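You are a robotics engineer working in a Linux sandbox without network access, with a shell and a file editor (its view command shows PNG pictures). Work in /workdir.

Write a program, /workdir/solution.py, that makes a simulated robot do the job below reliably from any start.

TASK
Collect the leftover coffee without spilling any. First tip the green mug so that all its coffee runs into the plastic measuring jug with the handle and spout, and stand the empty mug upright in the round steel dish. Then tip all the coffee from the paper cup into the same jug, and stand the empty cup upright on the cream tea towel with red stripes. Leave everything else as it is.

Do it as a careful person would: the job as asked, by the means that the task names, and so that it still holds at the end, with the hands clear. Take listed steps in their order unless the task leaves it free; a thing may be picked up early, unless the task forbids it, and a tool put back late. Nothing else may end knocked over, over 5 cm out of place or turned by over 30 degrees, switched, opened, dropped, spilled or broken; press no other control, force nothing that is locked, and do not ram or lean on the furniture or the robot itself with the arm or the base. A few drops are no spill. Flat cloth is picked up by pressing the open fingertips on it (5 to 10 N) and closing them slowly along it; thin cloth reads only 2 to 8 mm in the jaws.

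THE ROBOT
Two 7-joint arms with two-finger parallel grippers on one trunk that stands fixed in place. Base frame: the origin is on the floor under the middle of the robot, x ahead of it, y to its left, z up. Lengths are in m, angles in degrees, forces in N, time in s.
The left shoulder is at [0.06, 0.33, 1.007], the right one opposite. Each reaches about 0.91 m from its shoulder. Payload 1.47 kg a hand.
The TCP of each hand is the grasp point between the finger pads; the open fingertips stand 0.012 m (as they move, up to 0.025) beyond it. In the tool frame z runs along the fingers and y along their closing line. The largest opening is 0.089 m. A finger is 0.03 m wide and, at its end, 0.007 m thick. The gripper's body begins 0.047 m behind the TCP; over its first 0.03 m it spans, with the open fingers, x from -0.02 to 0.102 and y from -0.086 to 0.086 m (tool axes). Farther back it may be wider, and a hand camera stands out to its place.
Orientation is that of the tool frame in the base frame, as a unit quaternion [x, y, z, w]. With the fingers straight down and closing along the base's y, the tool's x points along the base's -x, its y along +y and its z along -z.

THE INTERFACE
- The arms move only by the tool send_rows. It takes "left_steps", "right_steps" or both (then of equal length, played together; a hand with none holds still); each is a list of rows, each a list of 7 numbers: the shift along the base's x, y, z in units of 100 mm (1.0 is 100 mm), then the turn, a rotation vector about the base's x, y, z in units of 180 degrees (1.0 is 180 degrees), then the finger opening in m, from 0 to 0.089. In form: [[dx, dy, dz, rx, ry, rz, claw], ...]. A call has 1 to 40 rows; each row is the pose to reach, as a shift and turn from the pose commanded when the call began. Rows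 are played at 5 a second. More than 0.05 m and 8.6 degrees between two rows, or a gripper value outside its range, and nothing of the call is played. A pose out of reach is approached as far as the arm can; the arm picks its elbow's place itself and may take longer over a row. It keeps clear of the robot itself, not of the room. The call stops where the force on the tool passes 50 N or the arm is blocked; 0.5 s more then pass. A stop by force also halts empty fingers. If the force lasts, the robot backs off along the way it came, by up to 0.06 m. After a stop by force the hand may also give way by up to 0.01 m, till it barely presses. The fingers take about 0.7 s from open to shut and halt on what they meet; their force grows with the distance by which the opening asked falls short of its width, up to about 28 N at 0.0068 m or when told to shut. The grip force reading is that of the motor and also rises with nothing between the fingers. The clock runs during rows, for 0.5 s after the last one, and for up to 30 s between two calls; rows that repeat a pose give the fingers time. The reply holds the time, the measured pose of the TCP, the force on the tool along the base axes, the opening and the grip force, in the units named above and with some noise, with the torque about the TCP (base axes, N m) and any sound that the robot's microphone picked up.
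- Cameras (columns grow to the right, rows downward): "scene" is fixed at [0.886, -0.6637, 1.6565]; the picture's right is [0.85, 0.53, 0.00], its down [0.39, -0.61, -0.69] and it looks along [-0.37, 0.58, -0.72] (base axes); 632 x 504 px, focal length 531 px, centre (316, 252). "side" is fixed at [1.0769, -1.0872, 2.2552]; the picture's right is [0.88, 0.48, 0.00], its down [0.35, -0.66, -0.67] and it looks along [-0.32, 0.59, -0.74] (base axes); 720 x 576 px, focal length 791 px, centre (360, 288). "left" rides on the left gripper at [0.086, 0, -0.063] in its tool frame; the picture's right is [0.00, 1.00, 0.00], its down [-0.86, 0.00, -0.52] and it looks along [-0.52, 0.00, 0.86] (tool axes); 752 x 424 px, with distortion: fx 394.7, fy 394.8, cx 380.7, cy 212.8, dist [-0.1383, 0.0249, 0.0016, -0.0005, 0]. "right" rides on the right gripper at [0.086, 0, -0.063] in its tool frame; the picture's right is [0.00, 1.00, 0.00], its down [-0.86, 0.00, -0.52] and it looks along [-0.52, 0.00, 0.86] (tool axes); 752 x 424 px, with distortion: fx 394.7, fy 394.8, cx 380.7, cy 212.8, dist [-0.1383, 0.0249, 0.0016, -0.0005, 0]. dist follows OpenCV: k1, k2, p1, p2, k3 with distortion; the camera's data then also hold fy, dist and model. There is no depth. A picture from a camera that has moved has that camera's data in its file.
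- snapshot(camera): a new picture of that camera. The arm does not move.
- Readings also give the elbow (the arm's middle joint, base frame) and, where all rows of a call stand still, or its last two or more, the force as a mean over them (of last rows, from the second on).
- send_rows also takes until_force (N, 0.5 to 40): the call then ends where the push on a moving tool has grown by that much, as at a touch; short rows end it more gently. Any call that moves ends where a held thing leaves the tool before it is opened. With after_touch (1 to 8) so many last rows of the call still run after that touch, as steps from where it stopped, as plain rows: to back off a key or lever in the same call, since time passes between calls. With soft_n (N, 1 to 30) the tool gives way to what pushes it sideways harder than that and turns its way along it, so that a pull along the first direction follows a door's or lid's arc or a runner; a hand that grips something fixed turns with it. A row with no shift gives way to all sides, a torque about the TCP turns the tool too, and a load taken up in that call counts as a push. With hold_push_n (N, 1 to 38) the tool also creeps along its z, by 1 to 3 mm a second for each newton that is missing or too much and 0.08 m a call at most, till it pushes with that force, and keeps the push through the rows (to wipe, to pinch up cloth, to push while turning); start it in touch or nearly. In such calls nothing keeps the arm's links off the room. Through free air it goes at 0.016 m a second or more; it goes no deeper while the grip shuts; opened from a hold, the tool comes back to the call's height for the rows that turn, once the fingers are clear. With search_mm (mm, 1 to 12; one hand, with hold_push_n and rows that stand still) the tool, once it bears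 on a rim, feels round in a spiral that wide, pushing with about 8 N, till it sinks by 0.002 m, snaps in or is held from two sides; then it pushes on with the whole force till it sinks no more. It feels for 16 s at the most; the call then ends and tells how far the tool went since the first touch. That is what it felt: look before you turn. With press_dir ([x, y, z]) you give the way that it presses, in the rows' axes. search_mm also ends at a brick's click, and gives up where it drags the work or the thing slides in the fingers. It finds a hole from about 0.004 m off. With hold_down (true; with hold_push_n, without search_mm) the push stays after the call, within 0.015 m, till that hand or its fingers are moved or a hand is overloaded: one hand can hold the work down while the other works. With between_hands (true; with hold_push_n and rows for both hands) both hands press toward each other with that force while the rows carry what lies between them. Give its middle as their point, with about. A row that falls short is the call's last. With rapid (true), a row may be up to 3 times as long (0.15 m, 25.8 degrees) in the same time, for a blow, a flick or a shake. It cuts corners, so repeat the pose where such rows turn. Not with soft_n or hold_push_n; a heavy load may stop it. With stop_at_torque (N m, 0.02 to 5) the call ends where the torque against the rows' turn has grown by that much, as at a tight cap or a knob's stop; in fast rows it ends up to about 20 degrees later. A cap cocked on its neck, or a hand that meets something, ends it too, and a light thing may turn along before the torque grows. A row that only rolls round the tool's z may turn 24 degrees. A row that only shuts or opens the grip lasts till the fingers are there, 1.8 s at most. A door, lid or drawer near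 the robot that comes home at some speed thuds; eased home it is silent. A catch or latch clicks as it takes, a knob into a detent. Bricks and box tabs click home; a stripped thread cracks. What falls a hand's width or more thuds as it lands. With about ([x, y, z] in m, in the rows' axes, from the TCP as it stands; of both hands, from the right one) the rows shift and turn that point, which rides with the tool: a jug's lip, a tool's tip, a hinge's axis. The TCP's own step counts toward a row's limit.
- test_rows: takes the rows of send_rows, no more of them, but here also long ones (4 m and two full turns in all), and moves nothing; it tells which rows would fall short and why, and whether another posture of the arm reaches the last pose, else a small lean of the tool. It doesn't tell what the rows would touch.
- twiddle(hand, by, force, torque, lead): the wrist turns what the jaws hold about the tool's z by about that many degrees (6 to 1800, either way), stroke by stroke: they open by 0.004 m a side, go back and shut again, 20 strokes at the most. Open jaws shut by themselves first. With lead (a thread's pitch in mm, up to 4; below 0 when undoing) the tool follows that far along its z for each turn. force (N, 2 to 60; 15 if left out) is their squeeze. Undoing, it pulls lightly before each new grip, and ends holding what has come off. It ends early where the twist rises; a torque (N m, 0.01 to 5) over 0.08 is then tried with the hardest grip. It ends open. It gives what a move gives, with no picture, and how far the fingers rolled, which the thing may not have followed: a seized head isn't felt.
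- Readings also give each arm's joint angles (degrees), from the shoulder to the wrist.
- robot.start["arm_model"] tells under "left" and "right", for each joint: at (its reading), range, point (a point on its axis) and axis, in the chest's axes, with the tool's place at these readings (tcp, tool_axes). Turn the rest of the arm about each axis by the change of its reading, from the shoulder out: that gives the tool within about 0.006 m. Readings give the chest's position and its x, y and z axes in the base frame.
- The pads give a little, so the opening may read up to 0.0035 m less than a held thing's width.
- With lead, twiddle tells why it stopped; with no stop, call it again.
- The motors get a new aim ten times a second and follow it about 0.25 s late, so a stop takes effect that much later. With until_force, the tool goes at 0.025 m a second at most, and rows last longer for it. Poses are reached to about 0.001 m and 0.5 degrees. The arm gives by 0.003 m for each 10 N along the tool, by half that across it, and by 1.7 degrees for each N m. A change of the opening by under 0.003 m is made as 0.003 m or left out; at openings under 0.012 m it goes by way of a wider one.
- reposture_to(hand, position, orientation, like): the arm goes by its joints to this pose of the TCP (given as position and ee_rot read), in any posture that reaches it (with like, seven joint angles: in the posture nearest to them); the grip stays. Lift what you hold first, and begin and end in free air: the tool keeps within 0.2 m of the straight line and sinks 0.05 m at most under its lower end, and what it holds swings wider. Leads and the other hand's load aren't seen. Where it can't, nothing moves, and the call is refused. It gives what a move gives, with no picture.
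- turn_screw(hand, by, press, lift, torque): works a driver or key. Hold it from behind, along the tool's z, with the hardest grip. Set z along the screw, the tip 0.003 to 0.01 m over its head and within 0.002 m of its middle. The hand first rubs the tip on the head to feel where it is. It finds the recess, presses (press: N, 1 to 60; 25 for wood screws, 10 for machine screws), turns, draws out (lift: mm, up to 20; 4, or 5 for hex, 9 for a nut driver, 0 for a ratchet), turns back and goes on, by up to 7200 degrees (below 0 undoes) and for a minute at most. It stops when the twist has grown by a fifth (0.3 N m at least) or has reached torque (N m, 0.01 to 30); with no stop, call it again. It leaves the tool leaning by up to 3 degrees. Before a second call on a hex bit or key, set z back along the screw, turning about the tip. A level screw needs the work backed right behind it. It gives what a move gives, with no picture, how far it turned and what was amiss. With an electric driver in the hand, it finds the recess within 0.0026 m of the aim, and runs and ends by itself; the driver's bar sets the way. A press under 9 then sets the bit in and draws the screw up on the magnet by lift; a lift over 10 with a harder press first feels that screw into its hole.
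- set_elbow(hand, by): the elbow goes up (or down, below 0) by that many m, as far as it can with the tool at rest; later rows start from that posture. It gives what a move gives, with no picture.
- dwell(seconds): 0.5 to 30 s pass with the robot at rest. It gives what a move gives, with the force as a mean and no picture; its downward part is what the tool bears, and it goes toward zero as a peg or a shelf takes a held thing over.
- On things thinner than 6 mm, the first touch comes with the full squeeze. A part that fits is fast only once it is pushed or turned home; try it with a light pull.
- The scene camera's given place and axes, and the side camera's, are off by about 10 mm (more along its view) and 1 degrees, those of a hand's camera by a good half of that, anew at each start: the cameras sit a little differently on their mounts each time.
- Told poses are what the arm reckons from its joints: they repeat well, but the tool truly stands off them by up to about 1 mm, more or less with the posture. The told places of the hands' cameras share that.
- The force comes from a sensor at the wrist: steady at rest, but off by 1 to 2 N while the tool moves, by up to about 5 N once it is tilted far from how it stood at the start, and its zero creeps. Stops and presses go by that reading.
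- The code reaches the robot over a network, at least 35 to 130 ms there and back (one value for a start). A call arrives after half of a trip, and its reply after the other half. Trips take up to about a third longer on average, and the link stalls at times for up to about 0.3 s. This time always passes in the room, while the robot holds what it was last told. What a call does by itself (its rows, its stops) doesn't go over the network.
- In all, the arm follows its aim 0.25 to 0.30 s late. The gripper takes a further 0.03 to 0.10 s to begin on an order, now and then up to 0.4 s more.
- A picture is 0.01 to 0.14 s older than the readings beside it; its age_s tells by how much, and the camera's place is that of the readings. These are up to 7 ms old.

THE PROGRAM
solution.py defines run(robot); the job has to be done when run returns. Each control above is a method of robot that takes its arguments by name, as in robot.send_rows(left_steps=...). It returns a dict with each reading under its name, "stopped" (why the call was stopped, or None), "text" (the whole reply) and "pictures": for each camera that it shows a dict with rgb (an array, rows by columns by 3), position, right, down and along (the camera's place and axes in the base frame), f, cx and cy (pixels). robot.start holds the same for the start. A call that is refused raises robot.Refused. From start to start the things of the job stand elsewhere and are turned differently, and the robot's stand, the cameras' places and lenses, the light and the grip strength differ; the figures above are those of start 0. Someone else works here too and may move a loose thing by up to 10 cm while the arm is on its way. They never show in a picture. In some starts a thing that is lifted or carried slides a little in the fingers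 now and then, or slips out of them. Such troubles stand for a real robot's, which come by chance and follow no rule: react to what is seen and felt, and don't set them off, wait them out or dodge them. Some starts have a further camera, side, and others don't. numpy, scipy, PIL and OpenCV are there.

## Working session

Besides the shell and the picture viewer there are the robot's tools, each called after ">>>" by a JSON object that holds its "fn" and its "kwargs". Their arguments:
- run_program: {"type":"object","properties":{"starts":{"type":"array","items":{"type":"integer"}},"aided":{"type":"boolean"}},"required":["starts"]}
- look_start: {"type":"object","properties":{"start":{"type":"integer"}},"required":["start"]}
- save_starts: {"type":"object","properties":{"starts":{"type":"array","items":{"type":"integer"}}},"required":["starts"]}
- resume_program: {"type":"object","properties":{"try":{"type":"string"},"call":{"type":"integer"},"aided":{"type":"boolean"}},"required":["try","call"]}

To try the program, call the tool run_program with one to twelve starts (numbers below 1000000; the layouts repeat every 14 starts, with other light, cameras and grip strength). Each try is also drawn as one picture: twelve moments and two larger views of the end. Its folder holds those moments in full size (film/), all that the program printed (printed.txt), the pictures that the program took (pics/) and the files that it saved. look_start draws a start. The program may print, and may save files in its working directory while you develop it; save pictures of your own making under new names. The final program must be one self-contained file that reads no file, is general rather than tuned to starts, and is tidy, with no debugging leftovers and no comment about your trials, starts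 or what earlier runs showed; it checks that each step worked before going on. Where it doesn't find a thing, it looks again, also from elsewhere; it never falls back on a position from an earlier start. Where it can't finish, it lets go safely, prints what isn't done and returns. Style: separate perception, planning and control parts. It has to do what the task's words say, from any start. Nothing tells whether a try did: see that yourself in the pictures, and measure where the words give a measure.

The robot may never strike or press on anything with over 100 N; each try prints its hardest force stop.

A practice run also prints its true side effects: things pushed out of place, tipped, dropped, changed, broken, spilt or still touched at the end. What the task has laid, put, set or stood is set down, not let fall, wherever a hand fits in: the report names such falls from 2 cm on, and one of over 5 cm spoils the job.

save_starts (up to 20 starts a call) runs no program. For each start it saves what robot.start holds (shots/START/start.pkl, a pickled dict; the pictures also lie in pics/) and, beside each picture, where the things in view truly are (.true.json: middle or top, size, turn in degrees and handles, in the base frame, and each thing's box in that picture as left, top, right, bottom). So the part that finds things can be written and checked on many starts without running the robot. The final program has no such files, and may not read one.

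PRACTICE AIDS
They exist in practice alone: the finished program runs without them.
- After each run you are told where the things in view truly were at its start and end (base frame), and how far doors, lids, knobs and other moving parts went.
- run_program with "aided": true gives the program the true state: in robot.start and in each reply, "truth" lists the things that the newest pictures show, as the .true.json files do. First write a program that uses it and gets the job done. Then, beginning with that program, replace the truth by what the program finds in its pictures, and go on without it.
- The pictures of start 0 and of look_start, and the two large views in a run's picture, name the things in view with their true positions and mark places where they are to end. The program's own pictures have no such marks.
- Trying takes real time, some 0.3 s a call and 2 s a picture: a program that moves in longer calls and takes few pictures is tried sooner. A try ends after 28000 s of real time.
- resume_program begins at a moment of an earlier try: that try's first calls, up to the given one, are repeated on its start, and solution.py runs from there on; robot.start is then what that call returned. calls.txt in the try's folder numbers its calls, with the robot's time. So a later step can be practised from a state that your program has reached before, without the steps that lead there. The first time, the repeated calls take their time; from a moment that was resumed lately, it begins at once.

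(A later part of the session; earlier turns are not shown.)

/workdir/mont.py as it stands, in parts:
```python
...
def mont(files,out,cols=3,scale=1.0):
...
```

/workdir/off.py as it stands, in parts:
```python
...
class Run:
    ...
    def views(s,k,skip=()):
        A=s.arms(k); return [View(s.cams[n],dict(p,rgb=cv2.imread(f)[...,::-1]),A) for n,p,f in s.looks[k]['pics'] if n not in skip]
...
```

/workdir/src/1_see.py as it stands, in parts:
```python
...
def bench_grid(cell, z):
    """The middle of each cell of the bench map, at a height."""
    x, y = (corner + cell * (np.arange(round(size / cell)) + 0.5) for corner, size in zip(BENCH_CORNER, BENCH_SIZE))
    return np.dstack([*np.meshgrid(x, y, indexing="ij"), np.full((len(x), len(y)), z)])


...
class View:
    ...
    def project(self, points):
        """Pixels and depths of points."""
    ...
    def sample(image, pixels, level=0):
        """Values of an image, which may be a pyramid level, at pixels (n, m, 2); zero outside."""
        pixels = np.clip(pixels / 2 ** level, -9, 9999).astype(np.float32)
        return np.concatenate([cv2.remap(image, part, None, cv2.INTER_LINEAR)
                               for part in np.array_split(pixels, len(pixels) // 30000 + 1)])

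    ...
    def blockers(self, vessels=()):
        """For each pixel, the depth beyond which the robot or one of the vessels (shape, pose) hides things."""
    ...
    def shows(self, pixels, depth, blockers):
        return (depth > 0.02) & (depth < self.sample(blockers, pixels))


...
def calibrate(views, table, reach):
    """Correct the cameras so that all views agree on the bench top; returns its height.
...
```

View /workdir/v/a.png

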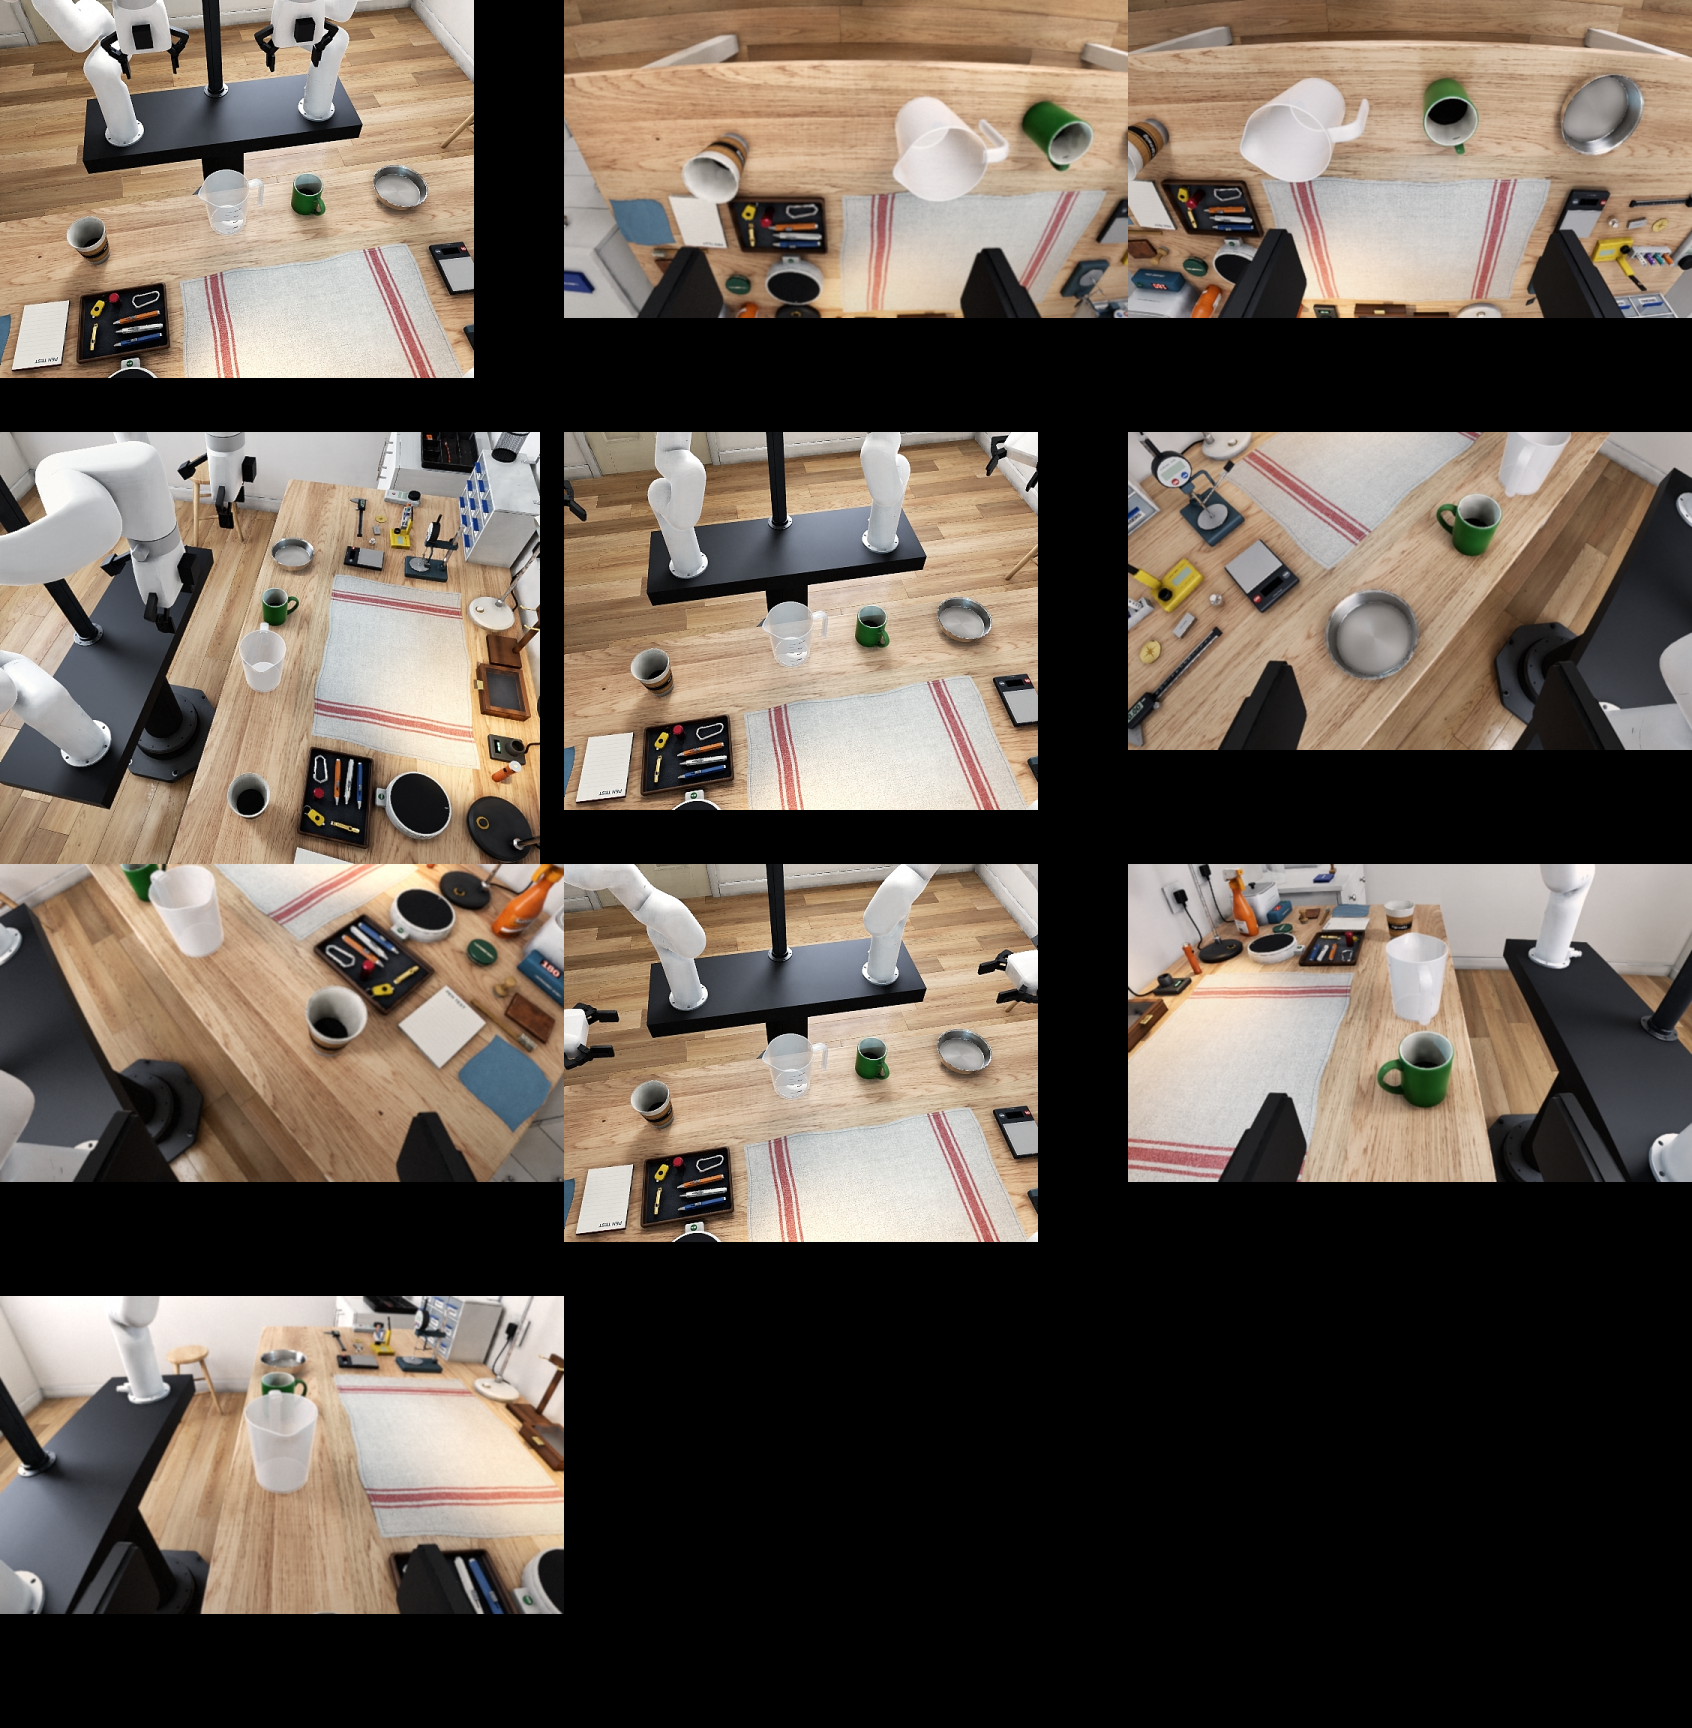

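View /workdir/v/b.png

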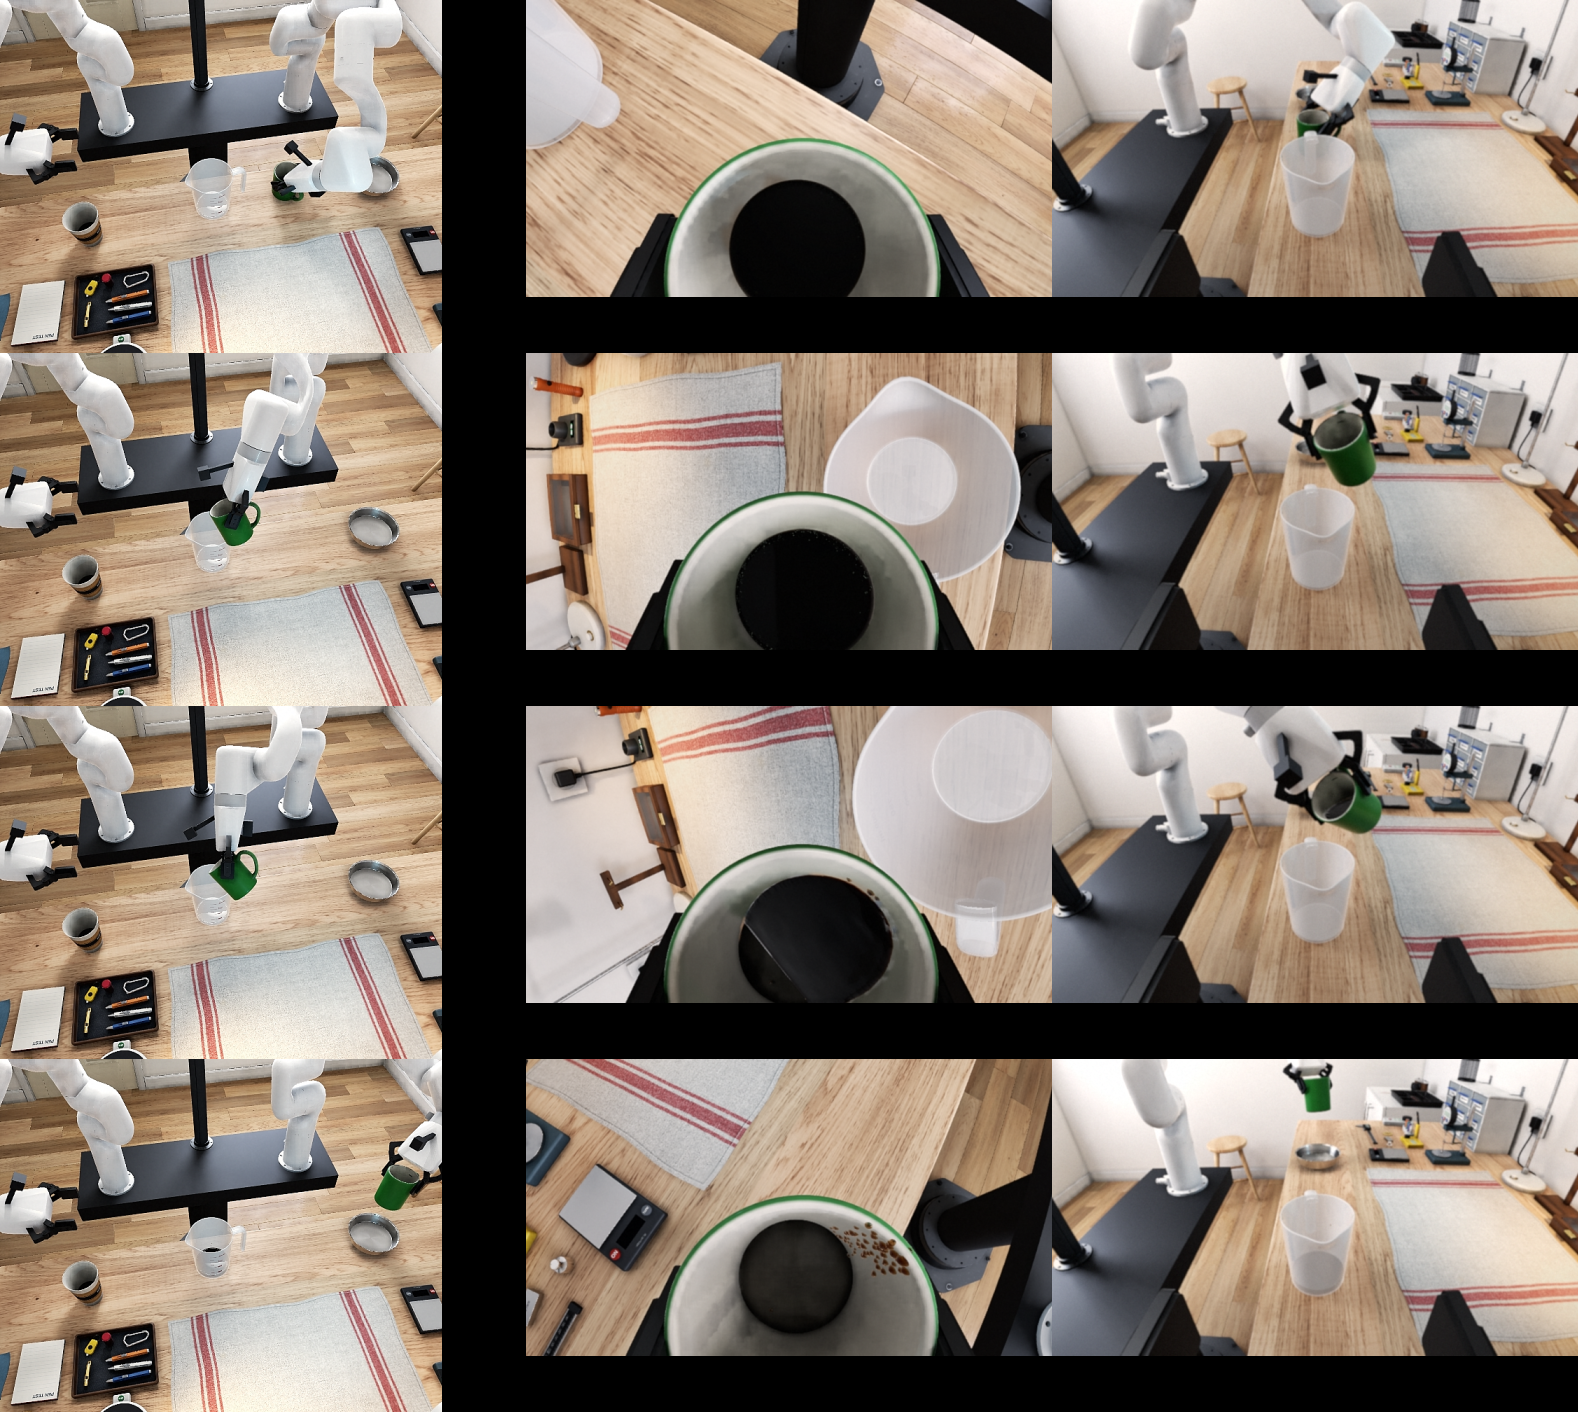

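View /workdir/v/c.png

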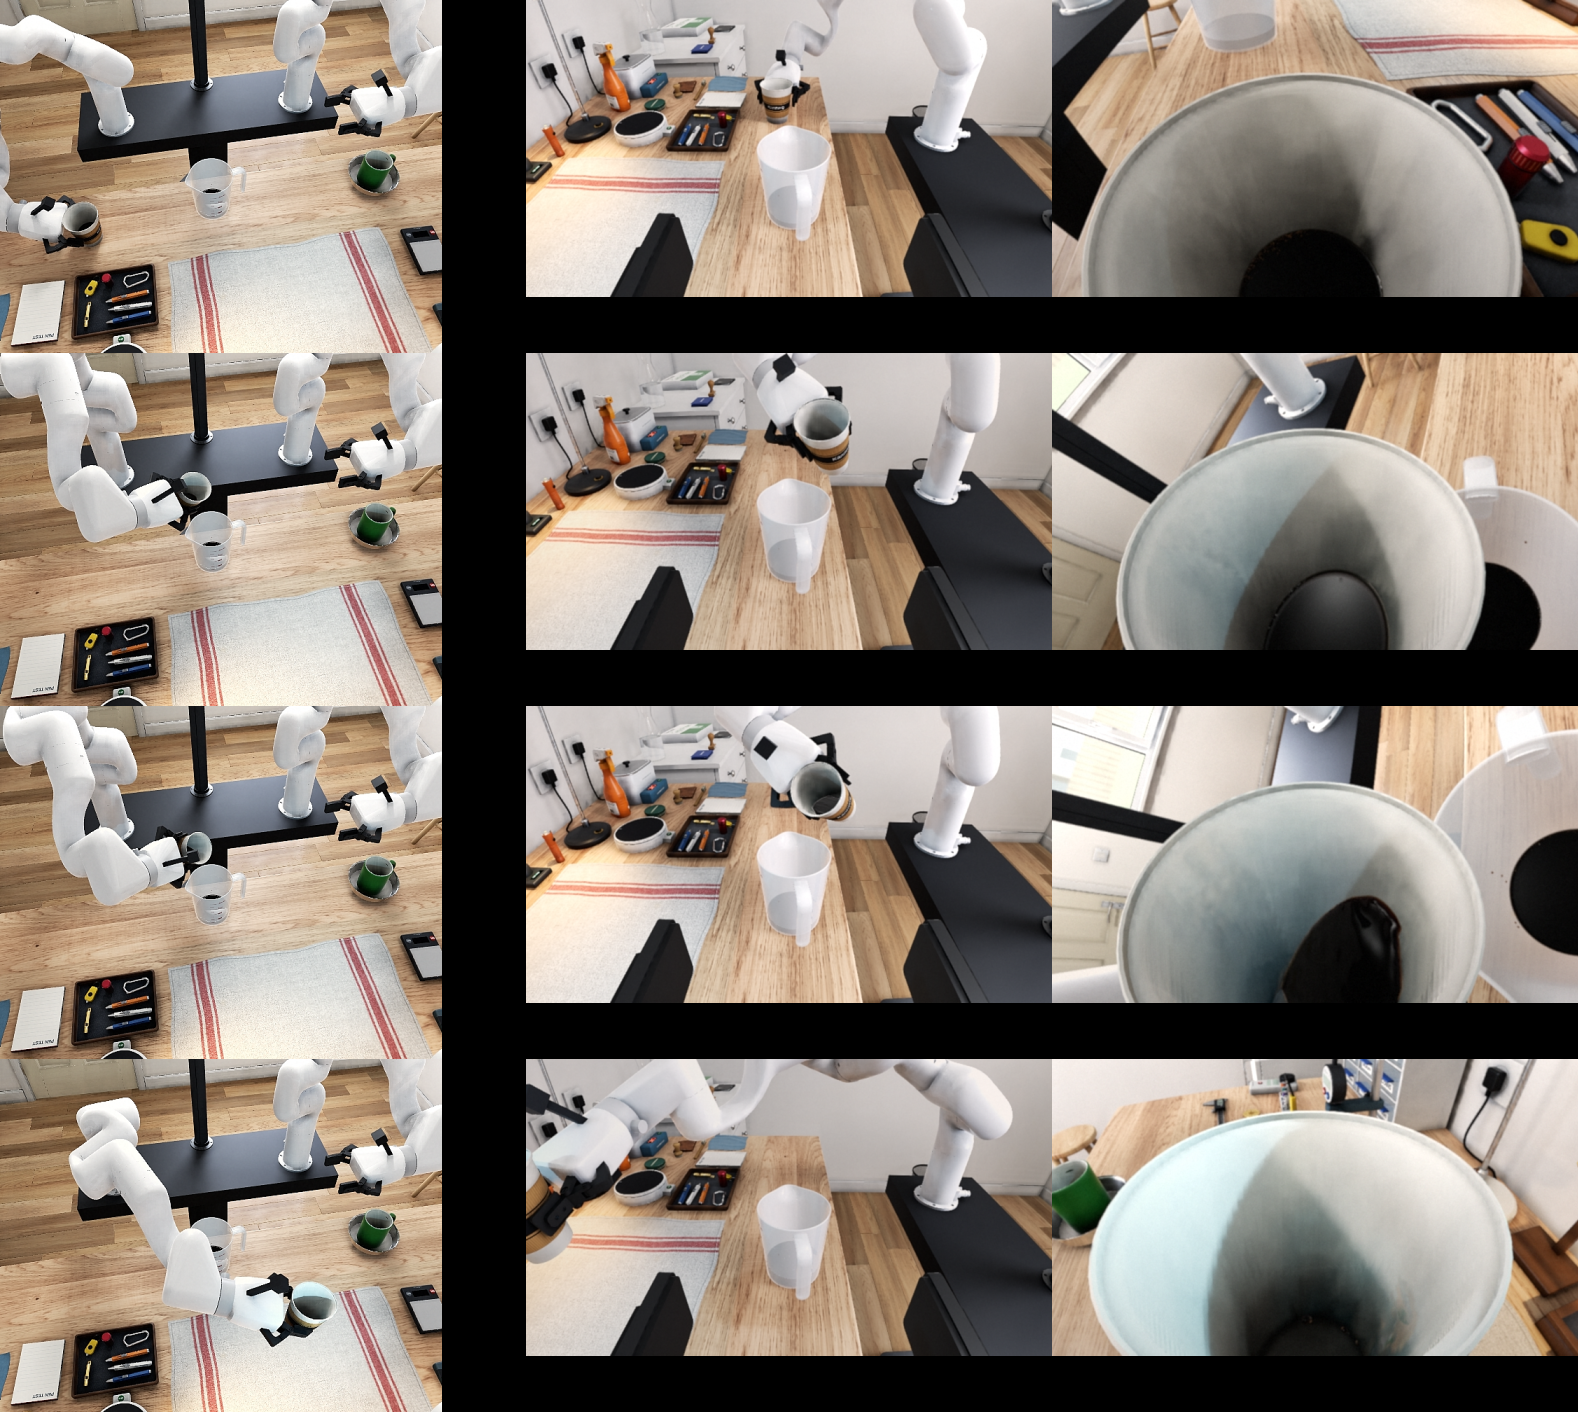

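```bash
cd /workdir; cp -r src /tmp/src_bak1; cat > t_cls.py <<'E'
from t_sc import *
def ab(rgb): l=np.log(cv2.GaussianBlur(rgb,(0,0),1).astype(np.float32)+8); return np.stack([l[...,0]-l[...,1],l[...,1]-l[...,2],l[...,1]],-1)
ims=[]
for d in sys.argv[1:]:
    r=Run(d); r.calibrate(); wood={}
    for v in r.views(0):
        px,z=v.project(bench_grid(.01,r.table)); ok=v.shows(px,z,v.blockers()); wood[v.camera.name]=np.median(v.sample(ab(v.rgb),px)[ok],0)
    print(d,wood)
    for v in r.views(0)[:2]+r.views(2)[1:2]:
        t=ab(v.rgb)-wood[v.camera.name]; a,b,l=np.moveaxis(t,-1,0)
        im=np.zeros(v.rgb.shape,np.uint8)
        im[(np.abs(a-b)<0.16)&(a+b>-0.14)&(a+b<0.5)&(l>-0.7)]=(60,130,190)
        im[(a+b<-0.14)&(np.abs(a-b)<0.2)]=(90,90,90)
        im[(a+b<-0.14)&(np.abs(a-b)<0.2)&(l>-0.7)]=(230,230,230)
        im[(a-b<-0.5)]=(0,200,0)
        im[(a-b>0.16)&(b<-0.03)&(l>-0.9)]=(0,0,255)
        ims.append(im)
mont(ims,'v/a.png',3,0.7)
E
python3 t_cls.py runs/005_start0 runs/006_start1 runs/006_start5 runs/006_start7
```

```text
runs/005_start0 {'scene': array([0.05, 0.07, 5.26], dtype=float32), 'right': array([0.14, 0.14, 5.06], dtype=float32), 'left': array([0.11, 0.11, 4.96], dtype=float32), 'side': array([0.1 , 0.12, 5.21], dtype=float32)}
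runs/006_start1 {'scene': array([0.12, 0.13, 5.16], dtype=float32), 'right': array([0.14, 0.14, 5.02], dtype=float32), 'left': array([0.13, 0.13, 5.08], dtype=float32), 'side': array([0.16, 0.16, 5.05], dtype=float32)}
runs/006_start5 {'scene': array([0.12, 0.12, 4.97], dtype=float32), 'right': array([0.14, 0.11, 4.95], dtype=float32), 'left': array([0.12, 0.11, 5.11], dtype=float32), 'side': array([0.1 , 0.1 , 4.89], dtype=float32)}
runs/006_start7 {'scene': array([0.15, 0.11, 5.08], dtype=float32), 'right': array([0.14, 0.17, 5.02], dtype=float32), 'left': array([0.14, 0.1 , 5.15], dtype=float32), 'side': array([0.15, 0.12, 5.  ], dtype=float32)}
```

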